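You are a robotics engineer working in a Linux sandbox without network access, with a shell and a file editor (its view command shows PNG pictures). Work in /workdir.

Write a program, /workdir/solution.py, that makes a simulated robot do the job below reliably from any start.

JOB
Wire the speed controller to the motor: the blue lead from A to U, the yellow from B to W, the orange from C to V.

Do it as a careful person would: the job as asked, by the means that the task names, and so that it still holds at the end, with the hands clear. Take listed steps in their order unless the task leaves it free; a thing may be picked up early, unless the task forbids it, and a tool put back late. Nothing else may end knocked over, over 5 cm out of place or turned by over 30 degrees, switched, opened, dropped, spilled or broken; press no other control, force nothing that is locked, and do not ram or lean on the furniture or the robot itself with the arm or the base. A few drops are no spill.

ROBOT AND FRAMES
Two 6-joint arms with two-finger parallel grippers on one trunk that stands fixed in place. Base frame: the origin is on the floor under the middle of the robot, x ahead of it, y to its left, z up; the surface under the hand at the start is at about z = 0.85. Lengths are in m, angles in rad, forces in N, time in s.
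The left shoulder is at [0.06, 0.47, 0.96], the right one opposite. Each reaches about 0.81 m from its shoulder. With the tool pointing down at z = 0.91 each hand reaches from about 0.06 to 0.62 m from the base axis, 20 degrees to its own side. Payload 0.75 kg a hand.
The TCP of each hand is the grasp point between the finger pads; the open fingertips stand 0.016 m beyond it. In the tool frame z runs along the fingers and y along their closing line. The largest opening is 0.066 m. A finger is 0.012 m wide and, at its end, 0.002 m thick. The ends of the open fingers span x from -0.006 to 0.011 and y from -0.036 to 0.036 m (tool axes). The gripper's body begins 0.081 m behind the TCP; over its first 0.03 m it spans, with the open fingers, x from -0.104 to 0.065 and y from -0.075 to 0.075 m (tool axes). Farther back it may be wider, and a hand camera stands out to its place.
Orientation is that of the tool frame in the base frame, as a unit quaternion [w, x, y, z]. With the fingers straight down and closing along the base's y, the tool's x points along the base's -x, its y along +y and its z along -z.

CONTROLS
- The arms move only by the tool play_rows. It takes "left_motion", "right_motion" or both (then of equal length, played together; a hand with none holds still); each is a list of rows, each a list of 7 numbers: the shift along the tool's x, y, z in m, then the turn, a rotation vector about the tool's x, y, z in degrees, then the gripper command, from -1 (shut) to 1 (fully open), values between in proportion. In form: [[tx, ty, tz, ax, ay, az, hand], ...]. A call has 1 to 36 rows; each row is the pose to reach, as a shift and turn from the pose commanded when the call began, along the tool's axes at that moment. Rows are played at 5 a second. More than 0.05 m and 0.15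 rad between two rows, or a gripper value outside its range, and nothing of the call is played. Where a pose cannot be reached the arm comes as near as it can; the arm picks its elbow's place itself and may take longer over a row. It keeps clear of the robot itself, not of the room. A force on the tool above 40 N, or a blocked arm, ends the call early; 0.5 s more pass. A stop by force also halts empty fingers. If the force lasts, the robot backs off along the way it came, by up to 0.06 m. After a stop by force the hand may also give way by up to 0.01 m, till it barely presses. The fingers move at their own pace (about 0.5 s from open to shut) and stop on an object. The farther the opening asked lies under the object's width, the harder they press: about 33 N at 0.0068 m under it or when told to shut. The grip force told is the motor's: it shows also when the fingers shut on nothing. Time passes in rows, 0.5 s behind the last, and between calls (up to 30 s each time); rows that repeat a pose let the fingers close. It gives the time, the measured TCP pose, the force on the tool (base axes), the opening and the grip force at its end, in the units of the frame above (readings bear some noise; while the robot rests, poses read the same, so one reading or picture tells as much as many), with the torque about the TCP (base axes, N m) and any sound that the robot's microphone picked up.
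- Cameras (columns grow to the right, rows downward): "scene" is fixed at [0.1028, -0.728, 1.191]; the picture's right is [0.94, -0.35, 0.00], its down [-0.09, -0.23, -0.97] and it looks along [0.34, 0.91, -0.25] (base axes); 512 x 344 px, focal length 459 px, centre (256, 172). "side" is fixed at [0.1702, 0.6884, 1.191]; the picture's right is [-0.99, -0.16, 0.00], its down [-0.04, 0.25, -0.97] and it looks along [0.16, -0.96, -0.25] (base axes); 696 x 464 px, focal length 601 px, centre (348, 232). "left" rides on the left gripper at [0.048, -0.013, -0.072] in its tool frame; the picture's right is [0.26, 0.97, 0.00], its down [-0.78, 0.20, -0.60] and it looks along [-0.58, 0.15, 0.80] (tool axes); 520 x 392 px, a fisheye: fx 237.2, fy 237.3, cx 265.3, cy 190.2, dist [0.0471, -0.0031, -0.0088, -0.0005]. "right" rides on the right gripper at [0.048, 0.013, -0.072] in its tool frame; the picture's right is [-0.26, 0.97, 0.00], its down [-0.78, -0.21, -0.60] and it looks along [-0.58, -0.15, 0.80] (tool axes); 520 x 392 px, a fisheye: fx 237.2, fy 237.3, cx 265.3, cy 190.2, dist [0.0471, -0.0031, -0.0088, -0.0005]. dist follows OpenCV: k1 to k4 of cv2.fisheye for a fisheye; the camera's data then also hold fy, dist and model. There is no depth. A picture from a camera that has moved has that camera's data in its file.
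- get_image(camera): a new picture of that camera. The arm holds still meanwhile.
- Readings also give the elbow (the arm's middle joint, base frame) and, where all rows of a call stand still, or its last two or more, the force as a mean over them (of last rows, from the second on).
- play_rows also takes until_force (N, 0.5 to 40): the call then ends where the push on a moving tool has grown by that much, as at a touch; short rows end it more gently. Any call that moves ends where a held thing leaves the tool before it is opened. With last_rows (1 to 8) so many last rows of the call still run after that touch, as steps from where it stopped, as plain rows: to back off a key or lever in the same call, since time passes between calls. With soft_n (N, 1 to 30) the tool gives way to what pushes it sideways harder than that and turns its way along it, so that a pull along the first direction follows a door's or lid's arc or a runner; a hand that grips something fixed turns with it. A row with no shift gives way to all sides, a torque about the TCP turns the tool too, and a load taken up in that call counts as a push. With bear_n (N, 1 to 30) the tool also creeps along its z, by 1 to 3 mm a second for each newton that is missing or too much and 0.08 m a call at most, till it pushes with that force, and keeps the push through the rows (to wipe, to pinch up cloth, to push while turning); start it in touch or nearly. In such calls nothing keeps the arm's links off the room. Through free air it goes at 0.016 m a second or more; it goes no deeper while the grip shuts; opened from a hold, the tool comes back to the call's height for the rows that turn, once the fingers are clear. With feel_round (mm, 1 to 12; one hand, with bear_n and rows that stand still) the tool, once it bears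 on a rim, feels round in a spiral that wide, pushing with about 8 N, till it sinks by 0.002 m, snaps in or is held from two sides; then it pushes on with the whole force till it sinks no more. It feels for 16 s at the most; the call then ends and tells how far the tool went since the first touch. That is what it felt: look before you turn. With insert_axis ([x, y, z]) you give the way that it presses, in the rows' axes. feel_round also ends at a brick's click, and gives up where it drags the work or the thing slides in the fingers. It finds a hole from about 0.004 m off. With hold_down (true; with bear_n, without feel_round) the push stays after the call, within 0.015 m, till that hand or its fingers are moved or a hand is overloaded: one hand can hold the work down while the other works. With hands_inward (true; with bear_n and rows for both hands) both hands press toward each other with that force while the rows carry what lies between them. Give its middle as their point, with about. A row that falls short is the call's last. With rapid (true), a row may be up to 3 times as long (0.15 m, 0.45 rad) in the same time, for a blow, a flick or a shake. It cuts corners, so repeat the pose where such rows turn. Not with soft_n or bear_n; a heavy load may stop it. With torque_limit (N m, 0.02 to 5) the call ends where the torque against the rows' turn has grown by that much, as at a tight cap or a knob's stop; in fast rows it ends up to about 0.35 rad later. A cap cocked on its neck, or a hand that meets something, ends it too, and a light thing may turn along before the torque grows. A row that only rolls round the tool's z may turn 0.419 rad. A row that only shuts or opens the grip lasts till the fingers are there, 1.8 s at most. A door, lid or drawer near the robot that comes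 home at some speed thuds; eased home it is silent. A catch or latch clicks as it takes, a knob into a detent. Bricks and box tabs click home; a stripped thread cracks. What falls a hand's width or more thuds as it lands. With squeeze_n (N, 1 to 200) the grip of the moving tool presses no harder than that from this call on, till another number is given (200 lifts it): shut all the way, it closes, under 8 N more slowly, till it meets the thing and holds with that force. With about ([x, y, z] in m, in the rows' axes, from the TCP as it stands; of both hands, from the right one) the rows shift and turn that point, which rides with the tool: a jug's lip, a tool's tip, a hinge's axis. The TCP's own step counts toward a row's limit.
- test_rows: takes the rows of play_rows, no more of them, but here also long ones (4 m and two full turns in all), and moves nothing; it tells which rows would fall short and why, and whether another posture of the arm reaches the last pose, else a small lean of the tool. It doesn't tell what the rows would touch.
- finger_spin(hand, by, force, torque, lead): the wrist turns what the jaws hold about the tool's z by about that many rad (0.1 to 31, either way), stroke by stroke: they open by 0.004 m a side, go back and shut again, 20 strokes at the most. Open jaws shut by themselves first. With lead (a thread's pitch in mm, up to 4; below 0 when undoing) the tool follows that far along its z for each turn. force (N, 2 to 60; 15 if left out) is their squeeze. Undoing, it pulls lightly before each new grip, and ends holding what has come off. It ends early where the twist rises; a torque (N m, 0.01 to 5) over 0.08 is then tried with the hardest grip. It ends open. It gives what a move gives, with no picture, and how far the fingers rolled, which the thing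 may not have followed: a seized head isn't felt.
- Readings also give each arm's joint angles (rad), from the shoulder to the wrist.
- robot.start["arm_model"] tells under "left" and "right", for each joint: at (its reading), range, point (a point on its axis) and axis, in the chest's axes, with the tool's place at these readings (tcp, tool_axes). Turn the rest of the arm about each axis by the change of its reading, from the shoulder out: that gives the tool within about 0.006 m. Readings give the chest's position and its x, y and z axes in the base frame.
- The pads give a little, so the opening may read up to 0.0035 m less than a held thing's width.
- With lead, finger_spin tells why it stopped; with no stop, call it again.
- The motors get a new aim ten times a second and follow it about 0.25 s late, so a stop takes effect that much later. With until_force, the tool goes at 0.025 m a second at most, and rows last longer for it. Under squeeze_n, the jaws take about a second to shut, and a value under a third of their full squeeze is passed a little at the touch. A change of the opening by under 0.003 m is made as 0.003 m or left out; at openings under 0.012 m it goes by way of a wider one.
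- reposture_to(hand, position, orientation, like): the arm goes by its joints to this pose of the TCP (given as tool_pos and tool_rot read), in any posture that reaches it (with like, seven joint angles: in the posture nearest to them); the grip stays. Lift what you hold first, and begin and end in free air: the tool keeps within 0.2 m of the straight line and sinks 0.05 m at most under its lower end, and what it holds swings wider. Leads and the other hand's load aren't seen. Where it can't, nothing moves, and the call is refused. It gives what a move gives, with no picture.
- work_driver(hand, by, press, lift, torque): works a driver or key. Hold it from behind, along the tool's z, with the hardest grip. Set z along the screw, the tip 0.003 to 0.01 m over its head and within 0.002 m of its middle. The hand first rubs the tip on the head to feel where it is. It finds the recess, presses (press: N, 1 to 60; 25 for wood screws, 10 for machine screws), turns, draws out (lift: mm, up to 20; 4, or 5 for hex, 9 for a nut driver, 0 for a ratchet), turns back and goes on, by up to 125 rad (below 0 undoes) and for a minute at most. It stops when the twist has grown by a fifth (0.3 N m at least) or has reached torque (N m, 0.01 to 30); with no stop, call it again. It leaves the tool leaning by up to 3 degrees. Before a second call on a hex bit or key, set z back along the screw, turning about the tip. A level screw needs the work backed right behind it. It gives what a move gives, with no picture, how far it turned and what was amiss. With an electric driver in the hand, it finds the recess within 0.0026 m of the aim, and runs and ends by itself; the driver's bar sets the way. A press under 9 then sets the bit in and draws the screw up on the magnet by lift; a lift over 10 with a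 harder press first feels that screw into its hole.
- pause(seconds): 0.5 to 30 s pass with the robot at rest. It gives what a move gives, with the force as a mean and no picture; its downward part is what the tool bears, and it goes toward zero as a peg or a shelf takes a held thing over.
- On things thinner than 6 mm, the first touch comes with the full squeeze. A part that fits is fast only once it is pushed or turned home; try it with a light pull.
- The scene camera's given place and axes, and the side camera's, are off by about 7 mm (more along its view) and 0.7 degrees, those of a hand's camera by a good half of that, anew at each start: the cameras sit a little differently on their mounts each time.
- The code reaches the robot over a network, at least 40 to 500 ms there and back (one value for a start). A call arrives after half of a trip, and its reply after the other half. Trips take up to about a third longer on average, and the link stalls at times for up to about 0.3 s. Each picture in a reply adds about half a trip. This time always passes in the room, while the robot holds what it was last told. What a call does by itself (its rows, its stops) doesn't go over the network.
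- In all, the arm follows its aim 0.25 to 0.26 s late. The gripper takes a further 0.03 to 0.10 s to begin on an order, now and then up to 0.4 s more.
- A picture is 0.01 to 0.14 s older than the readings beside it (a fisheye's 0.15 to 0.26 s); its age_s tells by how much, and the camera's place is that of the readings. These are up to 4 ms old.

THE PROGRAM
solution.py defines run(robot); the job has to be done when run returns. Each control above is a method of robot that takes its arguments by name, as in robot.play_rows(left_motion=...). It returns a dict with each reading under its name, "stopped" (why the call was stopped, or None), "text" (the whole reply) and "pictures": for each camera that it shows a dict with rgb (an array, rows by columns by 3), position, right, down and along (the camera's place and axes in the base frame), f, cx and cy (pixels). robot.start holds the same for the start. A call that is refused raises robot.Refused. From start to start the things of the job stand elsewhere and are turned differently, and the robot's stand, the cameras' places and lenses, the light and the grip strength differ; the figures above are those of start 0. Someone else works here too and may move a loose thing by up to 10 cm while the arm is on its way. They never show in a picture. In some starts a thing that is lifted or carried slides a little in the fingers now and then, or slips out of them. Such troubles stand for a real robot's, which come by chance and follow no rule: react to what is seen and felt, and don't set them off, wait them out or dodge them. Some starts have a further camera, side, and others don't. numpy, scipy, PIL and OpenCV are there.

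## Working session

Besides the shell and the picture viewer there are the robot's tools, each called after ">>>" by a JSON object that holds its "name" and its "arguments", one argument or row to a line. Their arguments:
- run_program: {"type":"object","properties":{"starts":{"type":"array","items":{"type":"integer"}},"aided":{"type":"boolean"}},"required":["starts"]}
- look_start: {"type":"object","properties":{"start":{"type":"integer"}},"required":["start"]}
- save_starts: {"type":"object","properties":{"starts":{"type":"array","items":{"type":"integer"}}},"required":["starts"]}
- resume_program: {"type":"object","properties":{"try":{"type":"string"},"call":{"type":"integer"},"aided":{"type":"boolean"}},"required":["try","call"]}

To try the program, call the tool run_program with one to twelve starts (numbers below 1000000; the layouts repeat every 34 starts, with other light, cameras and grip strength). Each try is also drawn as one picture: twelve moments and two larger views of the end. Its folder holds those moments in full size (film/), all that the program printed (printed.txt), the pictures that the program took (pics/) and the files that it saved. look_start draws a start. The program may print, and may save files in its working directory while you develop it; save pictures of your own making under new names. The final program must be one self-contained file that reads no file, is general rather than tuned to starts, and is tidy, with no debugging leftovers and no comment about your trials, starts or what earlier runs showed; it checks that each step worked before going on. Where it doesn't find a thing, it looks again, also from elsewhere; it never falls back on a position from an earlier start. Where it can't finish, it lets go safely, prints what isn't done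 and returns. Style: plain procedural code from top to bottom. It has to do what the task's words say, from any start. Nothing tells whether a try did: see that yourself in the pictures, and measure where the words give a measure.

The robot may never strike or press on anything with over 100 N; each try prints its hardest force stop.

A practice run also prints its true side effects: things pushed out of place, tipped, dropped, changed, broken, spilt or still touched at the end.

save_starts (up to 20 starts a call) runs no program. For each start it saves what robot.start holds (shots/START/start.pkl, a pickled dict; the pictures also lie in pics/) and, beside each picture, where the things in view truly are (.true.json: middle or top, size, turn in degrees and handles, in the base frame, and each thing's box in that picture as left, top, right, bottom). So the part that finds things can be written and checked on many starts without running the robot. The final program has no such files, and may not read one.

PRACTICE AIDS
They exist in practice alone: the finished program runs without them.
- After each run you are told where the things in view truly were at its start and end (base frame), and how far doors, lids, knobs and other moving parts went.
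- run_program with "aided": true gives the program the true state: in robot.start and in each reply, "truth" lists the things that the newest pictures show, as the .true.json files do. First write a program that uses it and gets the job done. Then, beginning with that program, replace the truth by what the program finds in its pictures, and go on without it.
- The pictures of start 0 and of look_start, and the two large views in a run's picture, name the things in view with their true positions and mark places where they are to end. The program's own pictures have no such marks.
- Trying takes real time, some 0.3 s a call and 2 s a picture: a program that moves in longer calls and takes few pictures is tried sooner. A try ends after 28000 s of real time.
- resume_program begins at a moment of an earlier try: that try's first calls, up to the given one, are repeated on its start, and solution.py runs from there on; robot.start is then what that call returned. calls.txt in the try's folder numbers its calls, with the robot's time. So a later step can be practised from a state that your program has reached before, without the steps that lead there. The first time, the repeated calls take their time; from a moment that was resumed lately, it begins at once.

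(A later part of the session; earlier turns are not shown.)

View /workdir/v/a.png

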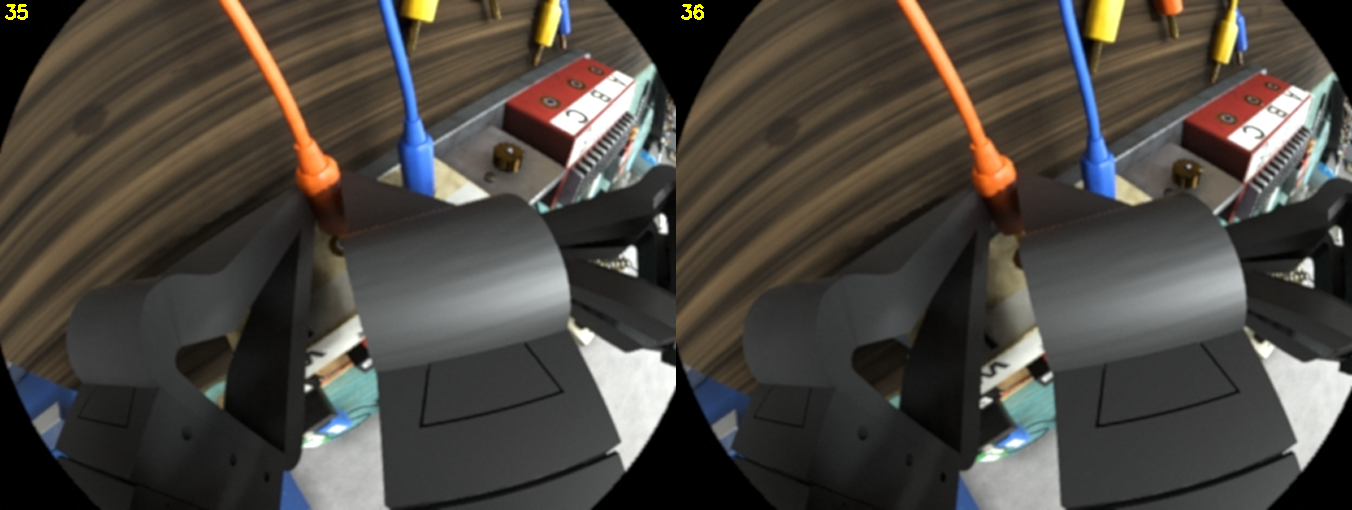

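```bash
cd /workdir && cp dev_solution.py solution.py && wc -l src/*.py rec.py && cat src/a_geometry.py src/b_pictures.py src/c_stand.py
```

```text
   89 src/a_geometry.py
  128 src/b_pictures.py
  124 src/c_stand.py
   81 src/d_plugs.py
  252 src/e_arms.py
  126 src/f_looking.py
  121 src/g_planning.py
  197 src/h_handling.py
  115 src/i_wiring.py
   92 rec.py
 1325 total
from itertools import product

import cv2
import numpy as np
from scipy.ndimage import map_coordinates
from scipy.spatial.transform import Rotation

LEADS = {"blue": "AU", "yellow": "BW", "orange": "CV"}
BENCH, SPAN = 0.85, 0.19
X, Y, Z = np.eye(3)


# ------------------------------------------------------------------ geometry

def frame(position=(0, 0, 0), rotation=np.eye(3)):
    T = np.eye(4)
    T[:3, :3], T[:3, 3] = rotation, position
    return T


def turn(vector):
    return cv2.Rodrigues(np.array(vector, float))[0]


def turn_vector(R):
    return Rotation.from_matrix(R).as_rotvec()


def inverse(T):
    return frame(-T[:3, :3].T @ T[:3, 3], T[:3, :3].T)


def carry(T, points):
    return np.asarray(points, float) @ T[:3, :3].T + T[:3, 3]


def nudged(T, x):
    """T shifted by x[:3] and turned by x[3:], both along its own axes."""
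    return T @ frame(x[:3], turn(x[3:]))


def shifted(T, shift):
    return frame(T[:3, 3] + shift, T[:3, :3])


def offset(T, goal):
    """The nudge that takes T to goal."""
    D = inverse(T) @ goal
    return np.r_[D[:3, 3], turn_vector(D[:3, :3])]


def heading(T):
    return np.arctan2(T[1, 0], T[0, 0])


def apart(a, b):
    """The distance between two frames' origins."""
    return np.linalg.norm(a[:3, 3] - b[:3, 3])


def unit(v):
    v = np.asarray(v, float)
    return v / (np.linalg.norm(v, axis=-1, keepdims=True) + 1e-12)


def between(a, b, count, start=0.0, stop=1.0):
    return np.asarray(a) + np.linspace(start, stop, count)[:, None] * np.subtract(b, a)


def slopes(function, x):
    here = function(x)
    return np.stack([(function(x + 1e-5 * e) - here) / 1e-5 for e in np.eye(len(x))], 1)


def least_squares(residuals, x, prior, scale, rounds=3):
    """Robust Gauss-Newton under a zero-mean prior covariance; gives x and its covariance."""
    information = np.linalg.inv(prior)
    for _ in range(rounds):
        r, J = residuals(x), slopes(residuals, x)
        weight = (1 + (r / scale) ** 2) ** -1.5
        H = J.T @ (J * weight[:, None]) + information
        x = x - np.linalg.solve(H, J.T @ (weight * r) + information @ x)
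    return x, np.linalg.inv(H)


def variances(*spreads):
    return np.diag(np.square(np.hstack(spreads)))


# ------------------------------------------------------------------ pictures

HUES = {"blue": (200, 240), "yellow": (37, 66), "orange": (13, 33), "red": (-20, 12)}
CONTRASTS = {"blue": (-1, 0, 1), "yellow": (0.5, 0.5, -1), "orange": (1, 0, -1), "red": (1, -1, 0)}
PURITY = {"blue": 0.3, "yellow": 0.42, "orange": 0.42}

# Outline of one finger in the tool frame, y counted outward from the pad.
TIP_BACK, TIP_FRONT = np.array([0.0051, 0.0006, 0.0218]), np.array([-0.0042, -0.0001, 0.0193])
ROOT_FRONT, KNUCKLE = np.array([-0.0319, 0.0077, -0.055]), np.array([0.0149, 0.0237, -0.0293])
FINGER_BULGE = KNUCKLE + np.array([[0.004, 0, -0.002], [0.01, 0.004, -0.008], [0.02, 0.05, -0.02],
                                   [0, 0.07, -0.06], [-0.03, 0.03, -0.085]])
FINGER_OUTLINES = ([ROOT_FRONT, TIP_FRONT, TIP_BACK, KNUCKLE, *FINGER_BULGE],
                   [ROOT_FRONT, TIP_FRONT, TIP_BACK, (0.018, 0.006, -0.05)])


def blur(image, sigma):
    return cv2.GaussianBlur(image.astype(np.float32), (0, 0), sigma)


def ramp(value, low, high):
    return np.clip((value - low) / (high - low), 0, 1).astype(np.float32)


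def sample(field, pixels, outside=0.0):
    return map_coordinates(field, [pixels[..., 1], pixels[..., 0]], order=1, cval=outside)


def camera_pose(picture):
    axes = np.array([picture["right"], picture["down"], picture["along"]]).T
    return frame(picture["position"], Rotation.from_matrix(axes).as_matrix())


def project(view, points):
    """Fisheye pixels of points that are given in the camera's frame."""
    x, y, z = points[..., 0], points[..., 1], points[..., 2]
    r = np.hypot(x, y) + 1e-12
    angle, k = np.arctan2(r, z), view["dist"]
    s = np.minimum(angle * angle, 2)
    scale = angle * (1 + s * (k[0] + s * (k[1] + s * (k[2] + s * k[3])))) / r
    return np.stack([view["cx"] + view["f"] * x * scale, view["cy"] + view["fy"] * y * scale], -1)


def prepare(picture, gains):
    """A picture together with the colour maps that the searches use."""
    view = dict(picture)
    rgb = blur(picture["rgb"], 0.6) * np.float32(gains) / 255
    hue, saturation, value = cv2.split(cv2.cvtColor(rgb, cv2.COLOR_RGB2HSV))
    hue = (hue + 60) % 360 - 60
    for name, (low, high) in HUES.items():
        bright = ramp(value, 0.1, 0.2) if name == "red" else ramp(value, 0.28, 0.48)
        view[name] = ramp(hue, low - 3, low + 3) * ramp(-hue, -high - 3, -high + 3) * ramp(saturation, 0.45, 0.6) * bright
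    view["pale"] = ramp(rgb.min(2), 0.2, 0.36) * ramp(rgb[..., 0] - rgb[..., 2], -0.12, -0.04) * ramp(-saturation, -0.62, -0.5)
    view["colour"], view["hidden"] = rgb, np.zeros(hue.shape, np.float32)
    return view


def unmasked(view):
    return dict(view, hidden=0 * view["hidden"])


def finger_points(points, side, opening):
    return (np.asarray(points, float) + opening / 2 * Y) * (1, side, 1)


def outline_mask(view, T, corners):
    """The pixels inside a ring of corners that T takes into the camera's frame."""
    path = np.vstack([between(a, b, 12) for a, b in zip(corners, np.roll(corners, -1, 0))])
    mask = np.zeros(view["hidden"].shape, np.uint8)
    return cv2.fillPoly(mask, [np.round(project(view, carry(T, path))).astype(np.int32)], 1)


def hand_mask(view, mount, opening):
    """The pixels that show the hand itself or lie outside the lens."""
    rows, columns = np.indices(view["hidden"].shape)
    mask = np.hypot(columns - view["cx"], rows - view["cy"]) > 1.07 * view["f"]
    for side in (-1, 1):
        for outline in FINGER_OUTLINES:
            mask |= outline_mask(view, inverse(mount), finger_points(outline, side, opening)) > 0
    return mask.astype(np.float32)


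def match_edges(view, T, points, along, outward, field, reach, least):
    """Rows (point, normal, pixel) for the edge points at which the field falls outward within reach."""
    pixels = project(view, carry(T, points))
    normals = unit(project(view, carry(T, points + 1e-4 * along)) - pixels)[:, ::-1] * (1, -1)
    normals *= np.sign(((project(view, carry(T, points + 1e-4 * outward)) - pixels) * normals).sum(1))[:, None]
    steps = np.arange(-reach - 1.25, reach + 1.3, 0.25)
    profile = sample(field, pixels[:, None] + steps[None, :, None] * normals[:, None])
    fall, steps = profile[:, :-10] - profile[:, 10:], steps[5:-5]
    best = np.argmax(fall * (1 - 0.3 * (steps / reach) ** 2), 1)
    peak = fall[np.arange(len(best)), best]
    weight = np.maximum(fall - 0.6 * peak[:, None], 0) * (np.abs(steps - steps[best, None]) < 2.1) + 1e-12
    found = pixels + (weight @ steps / weight.sum(1))[:, None] * normals
    good = (peak > least) & (best > 0) & (best < len(steps) - 1)
    for step in (-2.5, 2.5):
        good &= sample(view["hidden"], found + step * normals, 1.0) < 0.1
    return np.hstack([points, normals, found])[good]


def misfit(view, T, rows):
    return ((project(view, carry(T, rows[:, :3])) - rows[:, 5:7]) * rows[:, 3:5]).sum(1)


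def match_fingers(view, mount, reach):
    """Rows that tie the fingers' outlines to a picture with a light background."""
    darkness = -np.log(view["colour"].max(2) + 0.12) if reach > 5 else -view["colour"].max(2)
    rows = []
    for side in (-1, 1):
        knuckle, back, front, root = finger_points([KNUCKLE, TIP_BACK, TIP_FRONT, ROOT_FRONT], side, view["opening"])
        edges = [(knuckle, back, between(knuckle, back, 14, 0.2, 0.93), X)]
        if side * mount[1, 3] < 0 or view["opening"] > 0.05:
            edges += [(back, front, between(back, front, 4, 0.25, 0.75), Z - side * Y),
                      (front, root, between(front, root, 16, 0.06, 0.95), -side * Y)]
        for a, b, points, outward in edges:
            rows.append(match_edges(view, inverse(mount), points, unit(b - a), outward, darkness, reach, 0.1))
    return np.vstack(rows)


def fit_mount(views, mount):
    """Where the camera sits on the hand, and the share of outline points that agree."""
    x = np.zeros(6)
    for reach in (22, 14, 8, 4, 3):
        matches = [match_fingers(view, nudged(mount, x), reach) for view in views]
        residuals = lambda x: np.hstack([misfit(v, inverse(nudged(mount, x)), m) for v, m in zip(views, matches)]) / 0.5
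        x, _ = least_squares(residuals, x, variances([0.004] * 3, [0.007] * 3), reach / 1.5)
    return nudged(mount, x), (np.abs(residuals(x)) < 2).sum() / (55 * len(views))


# ------------------------------------------------------------------ the test stand
# Its frame: origin on the bench under the middle of the socket faces, x into them, y to the left, z up.

SOCKETS = {name: np.array([0, y, 0.032]) for name, y in zip("ABCUVW", (0.122, 0.086, 0.05, -0.05, -0.086, -0.122))}
INNER, OUTER, FOOT, TOP, BLOCK_DEPTH = 0.0308, 0.1412, 0.0141, 0.058, 0.0225
LABEL_LOW, LABEL_HIGH = 0.0416, 0.0563

# Straight edges: the two ends, the outward side, and the mix of red, green and blue that falls there.
STAND_EDGES = [
    ((0, INNER, LABEL_LOW), (0, OUTER, LABEL_LOW), -Z, (0, 1, 0)),
    ((0, INNER, LABEL_HIGH), (0, OUTER, LABEL_HIGH), Z, (0, 1, 0)),
    ((0.022, INNER, TOP), (0.022, OUTER, TOP), X, (0, 1, 0)),
    ((0, INNER, FOOT), (0, OUTER, FOOT), -Z, CONTRASTS["red"]),
    ((0, INNER, FOOT), (0, INNER, LABEL_LOW), -Y, CONTRASTS["red"]),
    ((0, OUTER, FOOT), (0, OUTER, LABEL_LOW), Y, CONTRASTS["red"]),
    ((0, -INNER, FOOT), (0, -OUTER, FOOT), -Z, (1, 0, 0)),
    ((BLOCK_DEPTH, -INNER, TOP), (BLOCK_DEPTH, -OUTER, TOP), X, (1, 0, 0)),
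    ((0, -INNER, FOOT), (0, -INNER, TOP), Y, (1, 0, 0)),
    ((0, -OUTER, FOOT), (0, -OUTER, TOP), -Y, (1, 0, 0))]


def stand_patches():
    """Points on and round the stand, each with how much red and how much pale speak for it there."""
    rows = [(*centre, -2, -2) for centre in SOCKETS.values()]
    for y in np.arange(0.036, 0.14, 0.009):
        rows += [(0, y, 0.019, 1, -1), (0, y, 0.024, 1, -1), (0, y, 0.039, 0.5, -0.5), (0, -y, 0.019, -1, 1),
                 (0, -y, 0.024, -1, 1), (0, -y, 0.040, -1, 1), (0.034, -y, TOP, -0.5, -0.5)]
        for side in (-y, y):
            rows += [(0, side, 0.046, -1, 1), (0, side, 0.054, -1, 1), (0.01, side, TOP, -1, 1),
                     (0, side, 0.008, -1, -1), (-0.012, side, 0, -1, -1)]
    for z in np.arange(0.016, 0.054, 0.005):
        rows += [(0, y, z, -1, -1) for y in (-0.152, -0.145, -0.018, 0.018, 0.145, 0.152)]
    return np.array(rows)


STAND_PATCHES = stand_patches()


def patch_values(view, field, poses, points):
    """The field at these points for each of many poses, nought where they are hidden."""
    poses, points = poses.astype(np.float32), points.astype(np.float32)
    pixels = project(view, points @ poses[:, :3, :3].transpose(0, 2, 1) + poses[:, None, :3, 3])
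    return cv2.remap(field * (1 - view["hidden"]), pixels.astype(np.float32), None, cv2.INTER_LINEAR)


def stand_scores(view, poses, smooth):
    """How well the stand's colours fit at each pose in the camera: 1 for a perfect view of all of it."""
    fields = {3: blur(view["red"], smooth), 4: blur(view["pale"], smooth)}
    total = sum(patch_values(view, field, poses, STAND_PATCHES[:, :3]) @ STAND_PATCHES[:, k] for k, field in fields.items())
    return total / np.maximum(STAND_PATCHES[:, 3:], 0).sum()


def frames(x):
    poses = np.tile(np.eye(4), (len(x), 1, 1))
    poses[:, :3, 3], poses[:, :3, :3] = x[:, :3], Rotation.from_rotvec(x[:, 3:]).as_matrix()
    return poses


def search(score, prior, counts):
    """The nudge with the best score(nudges, smooth), by random search in a shrinking cloud."""
    random, root = np.random.default_rng(0), np.linalg.cholesky(prior)
    seeds = np.zeros((1, 6))
    for count, size, smooth in zip(counts, (1.3, 0.4, 0.25, 0.12, 0.06), (3, 2.5, 2, 1.5, 1)):
        z = np.vstack([seeds, seeds[random.integers(len(seeds), size=count)] + size * random.normal(size=(count, 6))])
        scores = score(z @ root.T, smooth)
        order = np.argsort(0.004 * (z ** 2).sum(1) - scores)
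        seeds = z[order[:15]]
    return root @ seeds[0], scores[order[0]]


def match_socket(view, T, centre, reach):
    """The pixel at which a socket shows, searched within reach (m) on its face, or None."""
    cell, half = 0.00025, 30
    span = half + int(reach / cell)
    across, up = np.meshgrid(*[np.arange(-span, span + 1) * cell] * 2)
    pixels = project(view, carry(T, centre + np.stack([0 * up, across, up], -1)))
    shown, patch = sample(view["hidden"], pixels, 1.0) < 0.1, sample(view["colour"][..., 0], pixels)
    radius = np.hypot(across, up)[span - half:span + half + 1, span - half:span + half + 1]
    pattern = np.select([radius < 0.0022, radius < 0.0032, radius < 0.0041, radius < 0.0062], [0.05, 0.85, 0.1, 0.45], 1.0)
    pixel_size, disc = np.linalg.norm(carry(T, centre)) / view["f"] / cell, np.float32(radius < 0.0075)
    best, found = 0.6, None
    for soft in (0.8, 1.4):
        scores = cv2.matchTemplate(patch, blur(pattern, soft * pixel_size), cv2.TM_CCOEFF_NORMED, mask=disc)
        scores = np.nan_to_num(scores, posinf=0, neginf=0)
        row, column = np.unravel_index(scores.argmax(), scores.shape)
        inside = 0 < min(row, column) and max(row, column) < len(scores) - 1
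        whole = shown[row:row + 2 * half + 1, column:column + 2 * half + 1][radius < 0.0062].mean() > 0.97
        if inside and whole and scores[row, column] > best:
            fine = [(a - c) / (2 * (a - 2 * b + c) - 1e-9) for a, b, c in
                    (scores[row, column - 1:column + 2], scores[row - 1:row + 2, column])]
            spot = centre + cell * np.array([0, column + fine[0] + half - span, row + fine[1] + half - span])
            best, found = scores[row, column], project(view, carry(T, spot))
    return found


def match_stand(view, T, reach, taken):
    """Rows that tie the stand's edges and free sockets to the picture, and how many might have."""
    eye, rows, possible = inverse(T)[:3, 3], [np.zeros((0, 7))], 0
    for a, b, outward, mix in STAND_EDGES:
        if outward[1] and (eye - a) @ outward > -0.003 or outward[0] and eye[2] < TOP + 0.03:
            continue
        count = int(np.linalg.norm(np.subtract(b, a)) / 0.005)
        points = between(a, b, count, 0.6 / count, 1 - 0.6 / count)
        possible += (sample(view["hidden"], project(view, carry(T, points)), 1.0) < 0.1).sum()
        field = view["colour"] @ np.float32(mix)
        rows.append(match_edges(view, T, points, unit(np.subtract(b, a)), outward, field, reach, 0.06))
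    for name, centre in SOCKETS.items():
        pixel = None if name in taken else match_socket(view, T, centre, 0.0007 * reach + 0.0005)
        if pixel is not None:
            rows.append([[*centre, 2.5, 0, *pixel], [*centre, 0, 2.5, *pixel]])
    return np.vstack(rows), possible


def fit_stand(view, guess, prior, x, taken):
    """Refines the nudge x of the stand's guessed pose in the camera.

    Gives it with its covariance, the number of points that agree and the number that might have."""
    for reach in (7, 4, 2.5, 2):
        rows, possible = match_stand(view, nudged(guess, x), reach, taken)
        residuals = lambda x: misfit(view, nudged(guess, x), rows) / 0.7
        x, covariance = least_squares(residuals, x, prior, reach / 1.4)
    return x, covariance, (np.abs(residuals(x)) < 1.5).sum(), possible
```

```bash
cd /workdir && cat src/d_plugs.py src/e_arms.py
```

```text
# ------------------------------------------------------------------ plugs
# A plug's frame: origin in the middle of the shoulder that meets the socket, x along the pin.

PIN, BODY, RADIUS = 0.015, 0.0242, 0.00625
CONE, CONE_WIDE, CONE_NARROW = 0.0093, 0.0045, 0.0027


def plug_outline(eye):
    """Points of the plug's outline as seen from eye, with the outline's direction and outward side at each."""
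    facing, distance = np.arctan2(eye[2], eye[1]), np.hypot(eye[1], eye[2])
    ring = lambda angle: np.array([0, np.cos(facing + angle), np.sin(facing + angle)])
    rows = []
    for side in (-1, 1):
        for x0, r0, x1, r1, count in ((0, RADIUS, -BODY, RADIUS, 12), (-BODY, CONE_WIDE, -BODY - CONE, CONE_NARROW, 4)):
            grazing = ring(side * np.arccos(np.clip((r0 + (r1 - r0) / (x1 - x0) * (eye[0] - x0)) / distance, -1, 1)))
            a, b = x0 * X + r0 * grazing, x1 * X + r1 * grazing
            rows += [(*p, *unit(b - a), *grazing) for p in between(a, b, count, 0.35 if x0 else 0.06, 0.92)]
        for x, outward, angles in ((0, X, (0.1, 0.3, 0.5, 0.7, 0.9, 1.1)), (-BODY, -X, (0.95, 1.15))):
            for angle in angles:
                angle = side * (np.pi - angle if (eye[0] - x) * outward[0] > 0 else angle)
                rows.append((*(x * X + RADIUS * ring(angle)), *ring(angle + np.pi / 2), *outward))
    return np.split(np.array(rows), 3, 1)


def match_plug(view, colour, plug, reach):
    """Rows that tie the plug's outline to the picture; its colour has to show inside them, in light or in shadow."""
    T = inverse(view["eye"]) @ plug
    contrast, brightness = view["colour"] @ np.float32(CONTRASTS[colour]), view["colour"].max(2)
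    rows = match_edges(unmasked(view), T, *plug_outline(inverse(T)[:3, 3]), contrast / (brightness + 0.4), reach, 0.035)
    inside = rows[:, 5:7] - 2.5 * rows[:, 3:5]
    return rows[sample(contrast, inside) > 0.02 + PURITY[colour] * sample(brightness, inside)]


def fit_plug(views, colour, guess, prior, x=np.zeros(6), reaches=(6, 4, 2.5, 2)):
    """The plug's pose from its outline in one or more views, its covariance and the share of points that agree."""
    for reach in reaches:
        matches = [(view, match_plug(view, colour, nudged(guess, x), reach)) for view in views]
        residuals = lambda x: np.hstack([misfit(v, inverse(v["eye"]) @ nudged(guess, x), m) for v, m in matches]) / 0.7
        x, covariance = least_squares(residuals, x, prior, reach / 1.4)
    return nudged(guess, x), covariance, (np.abs(residuals(x)) < 1.5).sum() / (48 * len(views))


# Points in and round a plug, each with how much the lead's colour there speaks for it.
PLUG_PATCHES = np.array([(x, y, 0, 1) for x in (-0.003, -0.008, -0.012, -0.016, -0.021) for y in (-0.0035, 0, 0.0035)]
                        + [(x, 0, 0, 2) for x in (-0.027, -0.031, -0.035, -0.039)]
                        + [(x, y, 0, -1) for x in (-0.004, -0.012, -0.02) for y in (-0.011, 0.011)]
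                        + [(x, y, 0, -1) for x in (-0.032, -0.038) for y in (-0.0075, 0.0075)]
                        + [(x, y, 0, -1.5) for x in (0.008, 0.012) for y in (-0.003, 0, 0.003)])
LYING = variances(0.004, 0.004, 0.002, 1e-4, 0.04, 0.15)
MAP_CELL, MAP_CORNER, MAP_SHAPE = 0.001, np.array([0.08, -0.45]), (620, 1150)


def plug_scores(view, colour, poses):
    values = patch_values(view, view[colour], inverse(view["eye"]) @ poses, PLUG_PATCHES[:, :3])
    return values @ PLUG_PATCHES[:, 3] / np.maximum(PLUG_PATCHES[:, 3], 0).sum()


def bench_pixels(view, height):
    """For each cell of the bench's map, the pixel that shows the point at this height above it."""
    cells = np.stack(np.indices(MAP_SHAPE, np.float32), -1) * np.float32(MAP_CELL) + np.float32(MAP_CORNER)
    T = inverse(view["eye"]).astype(np.float32)
    return project(view, cells @ T[:3, :2].T + np.float32(carry(T, (0, 0, BENCH + height)))).astype(np.float32)


def lying_plugs(view, colour):
    """The plugs of this colour that the view shows lying on the bench, as (pose, quality)."""
    grid = np.meshgrid(np.arange(-6, 7, 2) / 1000, np.arange(-6, 7, 2) / 1000, np.arange(0, 6.28, 0.13))
    trials = frames(np.insert(np.stack(grid, -1).reshape(-1, 3), [2, 2, 2], 0, 1)) @ frame(BODY / 2 * X)
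    shown = cv2.remap(view[colour] * (1 - view["hidden"]), bench_pixels(view, RADIUS), None, cv2.INTER_LINEAR)
    blobs, found = blur(shown, 4.5) - 1.2 * blur(shown, 14), []
    peaks = np.argwhere((blobs == cv2.dilate(blobs, np.ones((21, 21)))) & (blobs > 0.22))
    for peak in sorted(peaks, key=lambda peak: -blobs[tuple(peak)])[:10]:
        poses = frame((*(MAP_CORNER + MAP_CELL * peak), BENCH + RADIUS)) @ trials
        scores = plug_scores(view, colour, poses)
        if scores.max() > 0.55:
            pose, _, share = fit_plug([view], colour, poses[scores.argmax()], LYING)
            if share > 0.6:
                found.append((pose, share * scores.max()))
    return found


# ------------------------------------------------------------------ arms
# The readings come from the motors, so a Kalman filter tracks what they leave out: for each arm the offsets of the
# joints and of the tool and the joints' slack, and with them the stand's place and heading.

JOINTS = [0, 1, 3, 4, 5, 6]
STIFFNESS = np.array([85.0, 320, 240, 70, 150, 10])
LAG_RISING = np.array([-0.004, 0.003, 0.002, -0.004, -0.006, -0.005])
LAG_FALLING = np.array([0.004, 0.028, 0.018, 0.004, 0.006, 0.005])
SLACK = np.array([0.002, 0.003, 0.003, 0.01, 0.012, 0.01])
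ARM_ERRORS = variances([0.01, 0.015, 0.02, 0.04, 0.04, 0.04], [0.003] * 3, [0.025] * 3, SLACK)
FULL_OPENING = 0.066
HAND_SPHERES = np.array([[0, 0, 0.008, 0.013], [-0.004, 0, -0.015, 0.022], [-0.008, 0, -0.048, 0.036],
                         [-0.012, -0.055, -0.095, 0.027], [-0.012, 0.055, -0.095, 0.027], [-0.01, 0, -0.1, 0.04],
                         [0, 0, -0.15, 0.04], [-0.078, 0, -0.115, 0.033], [0.05, 0, -0.078, 0.022]])


def read_pose(reading, hand):
    w, x, y, z = reading[hand + "_tool_rot"]
    return frame(reading[hand + "_tool_pos"], Rotation.from_quat([x, y, z, w]).as_matrix())


def new_arm(start, hand, first_state):
    model, pose = start["arm_model"][hand], read_pose(start, hand)
    arm = {"hand": hand, "side": 1 if hand == "left" else -1, "states": first_state + np.arange(18),
           "chest": frame(start["chest position"], Rotation.from_matrix(np.transpose(start["chest axes"])).as_matrix()),
           "rest": frame(model["tcp"], Rotation.from_matrix(np.transpose(model["tool_axes"])).as_matrix()),
           "at": np.array(model["at"])[JOINTS], "range": np.array(model["range"])[JOINTS],
           "points": np.array(model["point"])[JOINTS], "axes": unit(np.array(model["axis"])[JOINTS]),
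           "mount": inverse(pose) @ camera_pose(start["pictures"][hand]), "gains": np.ones(3),
           "lags": np.array([LAG_RISING, LAG_FALLING]), "opening": start[hand + "_grip_width"], "asked": FULL_OPENING}
    arm["q"] = read_joints(arm, start)
    arm["aim"] = arm["q"] - arm["lags"].mean(0)
    arm["command"] = kinematics(arm, arm["aim"])[0]
    return arm


def kinematics(arm, q):
    """The tool's pose, its Jacobian and the joints' places."""
    T, points, axes = arm["chest"], np.empty((6, 3)), np.empty((6, 3))
    for j, (point, axis) in enumerate(zip(arm["points"], arm["axes"])):
        points[j], axes[j] = carry(T, point), T[:3, :3] @ axis
        R = turn(axis * (q[j] - arm["at"][j]))
        T = T @ frame(point - R @ point, R)
    T = T @ arm["rest"]
    return T, np.vstack([np.cross(axes, T[:3, 3] - points).T, axes.T]), points


def inverse_kinematics(arm, goal, q):
    for _ in range(25):
        T, J, _ = kinematics(arm, q)
        error = np.r_[goal[:3, 3] - T[:3, 3], turn_vector(goal[:3, :3] @ T[:3, :3].T)]
        if np.abs(error).max() < 1e-6:
            return q
        step = J.T @ np.linalg.solve(J @ J.T + 1e-6 * np.eye(6), error)
        q = q + step * min(1, 0.5 / np.abs(step).max())
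    return None


def tool_pose(cell, arm, q=None, state=None):
    """Where the tool truly is at the joint readings q."""
    errors = (cell["state"] if state is None else state)[arm["states"]]
    return nudged(kinematics(arm, (arm["q"] if q is None else q) + errors[:6] + errors[12:])[0], errors[6:12])


def stand_pose(cell, state=None):
    x, y, angle = (cell["state"] if state is None else state)[:3]
    return frame((x, y, BENCH), turn(angle * Z))


def joints_for(cell, arm, goal, seed=None, margin=1.0):
    """Joint readings that put the tool truly at goal, well inside the arm's reach, or None."""
    errors = cell["state"][arm["states"]]
    goal = goal @ inverse(nudged(np.eye(4), errors[6:12]))
    if seed is None:
        x, y = goal[:2, 3] - carry(arm["chest"], arm["points"][0])[:2]
        swing, yaw = np.arctan2(y, x), heading(goal) + np.pi
        seed = np.array([-arm["side"] * swing, 0.4, 1.2, 0, 1.5, arm["side"] * (yaw - swing)])
    q = inverse_kinematics(arm, goal, seed)
    if q is None:
        return None
    q = (q - errors[:6] - errors[12:] + np.pi) % (2 * np.pi) - np.pi
    inside = (q > arm["range"][:, 0] + 0.15 * margin).all() and (q < arm["range"][:, 1] - 0.15 * margin).all()
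    return q if inside and q[2] > 0.15 + 0.3 * margin and q[4] > 0.15 + 0.2 * margin and abs(q[3]) < 1.9 else None


def hand_axes(yaw, tilt, roll):
    """Fingers down and closing across the heading yaw; tilt swings them forward and roll to the left."""
    return turn(yaw * Z) @ turn(roll * X) @ turn((np.pi - tilt) * Y)


def other_arm(cell, arm):
    return cell["arms"][arm["side"] > 0]


def hand_spheres(cell, arm, q):
    """Centres and radii of balls that cover the hand and the forearm."""
    elbow, wrist = kinematics(arm, q)[2][[2, 4]]
    centres = np.vstack([carry(tool_pose(cell, arm, q), HAND_SPHERES[:, :3]), between(wrist, elbow, 6)])
    return centres, np.r_[HAND_SPHERES[:, 3], [0.045] * 6]


def gap_between(spheres, others):
    (a, a_radii), (b, b_radii) = spheres, others
    return (np.linalg.norm(a[:, None] - b, axis=2) - a_radii[:, None] - b_radii).min()


def loosen(cell, arm, amount):
    """After a move or a load, less is known of the joints' slack."""
    slack, kept = arm["states"][12:], np.exp(-amount / 0.4)
    cell["state"][slack] *= kept
    cell["covariance"][slack] *= kept
    cell["covariance"][:, slack] *= kept
    cell["covariance"][slack, slack] += (1 - kept ** 2) * SLACK ** 2


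def read_joints(arm, reading):
    """The joint readings, refined by the finer reading of the tool's position."""
    q = np.array(reading[arm["hand"] + "_joint angles"])[JOINTS]
    T, J, _ = kinematics(arm, q)
    return q + J[:3].T @ np.linalg.solve(J[:3] @ J[:3].T + 0.005 * np.eye(3), reading[arm["hand"] + "_tool_pos"] - T[:3, 3])


def take_reading(cell, reading):
    """Keeps what a reply tells. A stop leaves both arms commanded to where they are."""
    cell["heard"] += str(reading.get("heard", ""))
    for arm in cell["arms"]:
        q = read_joints(arm, reading)
        loosen(cell, arm, np.abs(q - arm["q"]).max())
        arm["q"], arm["opening"] = q, reading[arm["hand"] + "_grip_width"]
        arm["load"] = np.r_[reading[arm["hand"] + "_force"], reading[arm["hand"] + "_ft_torque"]]
        if reading["stopped"]:
            arm["aim"], arm["command"] = q, read_pose(reading, arm["hand"])


def play(cell, *motions):
    """Commands joint aims, one a row, given as (arm, aims) for one arm or both; tells whether all were played."""
    for first in range(0, len(motions[0][1]), 36):
        rows, ends = {}, []
        for arm, aims in motions:
            grip = float(np.clip(2 * arm["asked"] / FULL_OPENING - 1, -1, 1))
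            poses = [kinematics(arm, aim)[0] for aim in aims[first:first + 36]]
            steps = [offset(arm["command"], pose) for pose in poses]
            rows[arm["hand"] + "_motion"] = [[*map(float, step[:3]), *map(float, np.degrees(step[3:])), grip] for step in steps]
            ends.append((arm, aims[first + len(poses) - 1], poses[-1]))
        reading = cell["robot"].play_rows(**rows)
        short = "out of reach" in reading["text"]
        take_reading(cell, reading)
        for arm, aim, pose in ends:
            arm["aim"], arm["command"] = (arm["q"], read_pose(reading, arm["hand"])) if short or reading["stopped"] else (aim, pose)
        if short or reading["stopped"]:
            return False
    return True


def aims_along(arm, path):
    """Joint aims that take the readings along this path, leading each joint by its friction and sag."""
    aims, last, aim = [], arm["q"], arm["aim"]
    for q in path:
        moving = np.abs(q - last) > 0.0004
        goal = np.where(moving, q - np.where(q > last, *arm["lags"]), aim)
        change = np.abs(offset(kinematics(arm, aim)[0], kinematics(arm, goal)[0]))
        count = int(max(np.linalg.norm(change[:3]) / 0.045, np.linalg.norm(change[3:]) / 0.135)) + 1
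        aims += list(between(aim, goal, count + 1)[1:])
        last, aim = np.where(moving, q, last), goal
    return aims


def path_to(cell, arm, start, goal, pace):
    """Joint readings from start to goal, with the tool on a straight line, easing in and out."""
    a, b = tool_pose(cell, arm, start), tool_pose(cell, arm, goal)
    length = max(np.linalg.norm(b[:3, 3] - a[:3, 3]) / pace, np.abs(goal - start).max() / (4 * pace))
    path = []
    for share in np.sin(np.linspace(0, np.pi / 2, int(1.3 * length) + 2)[1:-1]) ** 1.5:
        q = start + share * (goal - start)
        straight = frame(a[:3, 3] + share * (b[:3, 3] - a[:3, 3]), tool_pose(cell, arm, q)[:3, :3])
        better = joints_for(cell, arm, straight, q, margin=0)
        path.append(q if better is None else better)
    return path + [goal]


def move(cell, arm, *goals, pace=0.03, free=True):
    """Takes the tool through these poses; tells whether it went all the way. Free moves teach the joints' lags."""
    path, before = [arm["q"]], arm["q"]
    for goal in goals:
        q = joints_for(cell, arm, goal, margin=0)
        if q is None:
            return False
        path += path_to(cell, arm, path[-1], q, pace)
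    aims = aims_along(arm, path[1:])
    if not play(cell, (arm, aims + aims[-1:])):
        return False
    last_leg = path[-1] - path[max(0, len(path) - 3)]
    for j in np.flatnonzero((np.abs(last_leg) > 0.001) & free):
        way = int(last_leg[j] < 0)
        surprise = np.clip(arm["q"][j] - arm["aim"][j] - arm["lags"][way, j], -0.012, 0.012)
        arm["lags"][way, j] += 0.45 * surprise
        arm["lags"][1 - way, j] += 0.15 * surprise * (abs(arm["q"][j] - before[j]) > 0.02)
    return True


def set_opening(cell, arm, opening):
    arm["asked"] = opening
    play(cell, (arm, [arm["aim"]] * 3))


def reposture(cell, arm, goal):
    """A free move by the joints, after which the commanded pose is known again."""
    aim = joints_for(cell, arm, goal) - arm["lags"].mean(0)
    command = kinematics(arm, aim)[0]
    x, y, z, w = map(float, Rotation.from_matrix(command[:3, :3]).as_quat())
    like = [float(angle) for angle in np.insert(aim, 2, 0)]
    reading = cell["robot"].reposture_to(hand=arm["hand"], position=command[:3, 3].tolist(), orientation=[w, x, y, z], like=like)
    arm["aim"], arm["command"] = aim, command
    take_reading(cell, reading)


def bend(arm, q, force):
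    """How far beyond q the soft joints have to be commanded to push with this force."""
    return kinematics(arm, q)[1][:3].T @ force / STIFFNESS


def lean(cell, *pushes):
    """Has each (arm, joint readings, force) push from there, leading the joints' friction along the force."""
    aims, count = [], 0
    for arm, q, force in pushes:
        rising = np.clip(0.5 + np.linalg.solve(kinematics(arm, q)[1], np.r_[unit(force), 0, 0, 0]), 0, 1)
        aim = q + bend(arm, q, force) - rising * arm["lags"][0] - (1 - rising) * arm["lags"][1]
        aims.append(np.clip(aim, arm["range"][:, 0] + 0.1, arm["range"][:, 1] - 0.1))
        way = offset(arm["command"], kinematics(arm, aims[-1])[0])
        count = max(count, int(max(np.linalg.norm(way[:3]) / 0.008, np.linalg.norm(way[3:]) / 0.1)) + 2)
        loosen(cell, arm, 0.15)
    return play(cell, *[(push[0], [*between(push[0]["aim"], aim, count)[1:], aim]) for push, aim in zip(pushes, aims)])


def glide(cell, arm, goals, force):
    """Takes the tool through these close poses, one a row, while it pushes with this force."""
    path = [joints_for(cell, arm, goal, arm["q"], margin=0) for goal in goals]
    if any(q is None for q in path):
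        return False
    aims = np.array(aims_along(arm, path))
    return play(cell, (arm, aims + ramp(np.arange(len(aims)), -1, 3)[:, None] * bend(arm, path[0], force)))


def within_reach(cell, arm, pose):
    """This pose, drawn toward the arm's shoulder as far as it takes to reach it."""
    inward = unit((carry(arm["chest"], arm["points"][0]) - pose[:3, 3]) * (1, 1, 0))
    for distance in np.arange(0, 0.2, 0.01):
        if joints_for(cell, arm, shifted(pose, distance * inward), margin=0.4) is not None:
            return shifted(pose, distance * inward)
    return pose
```

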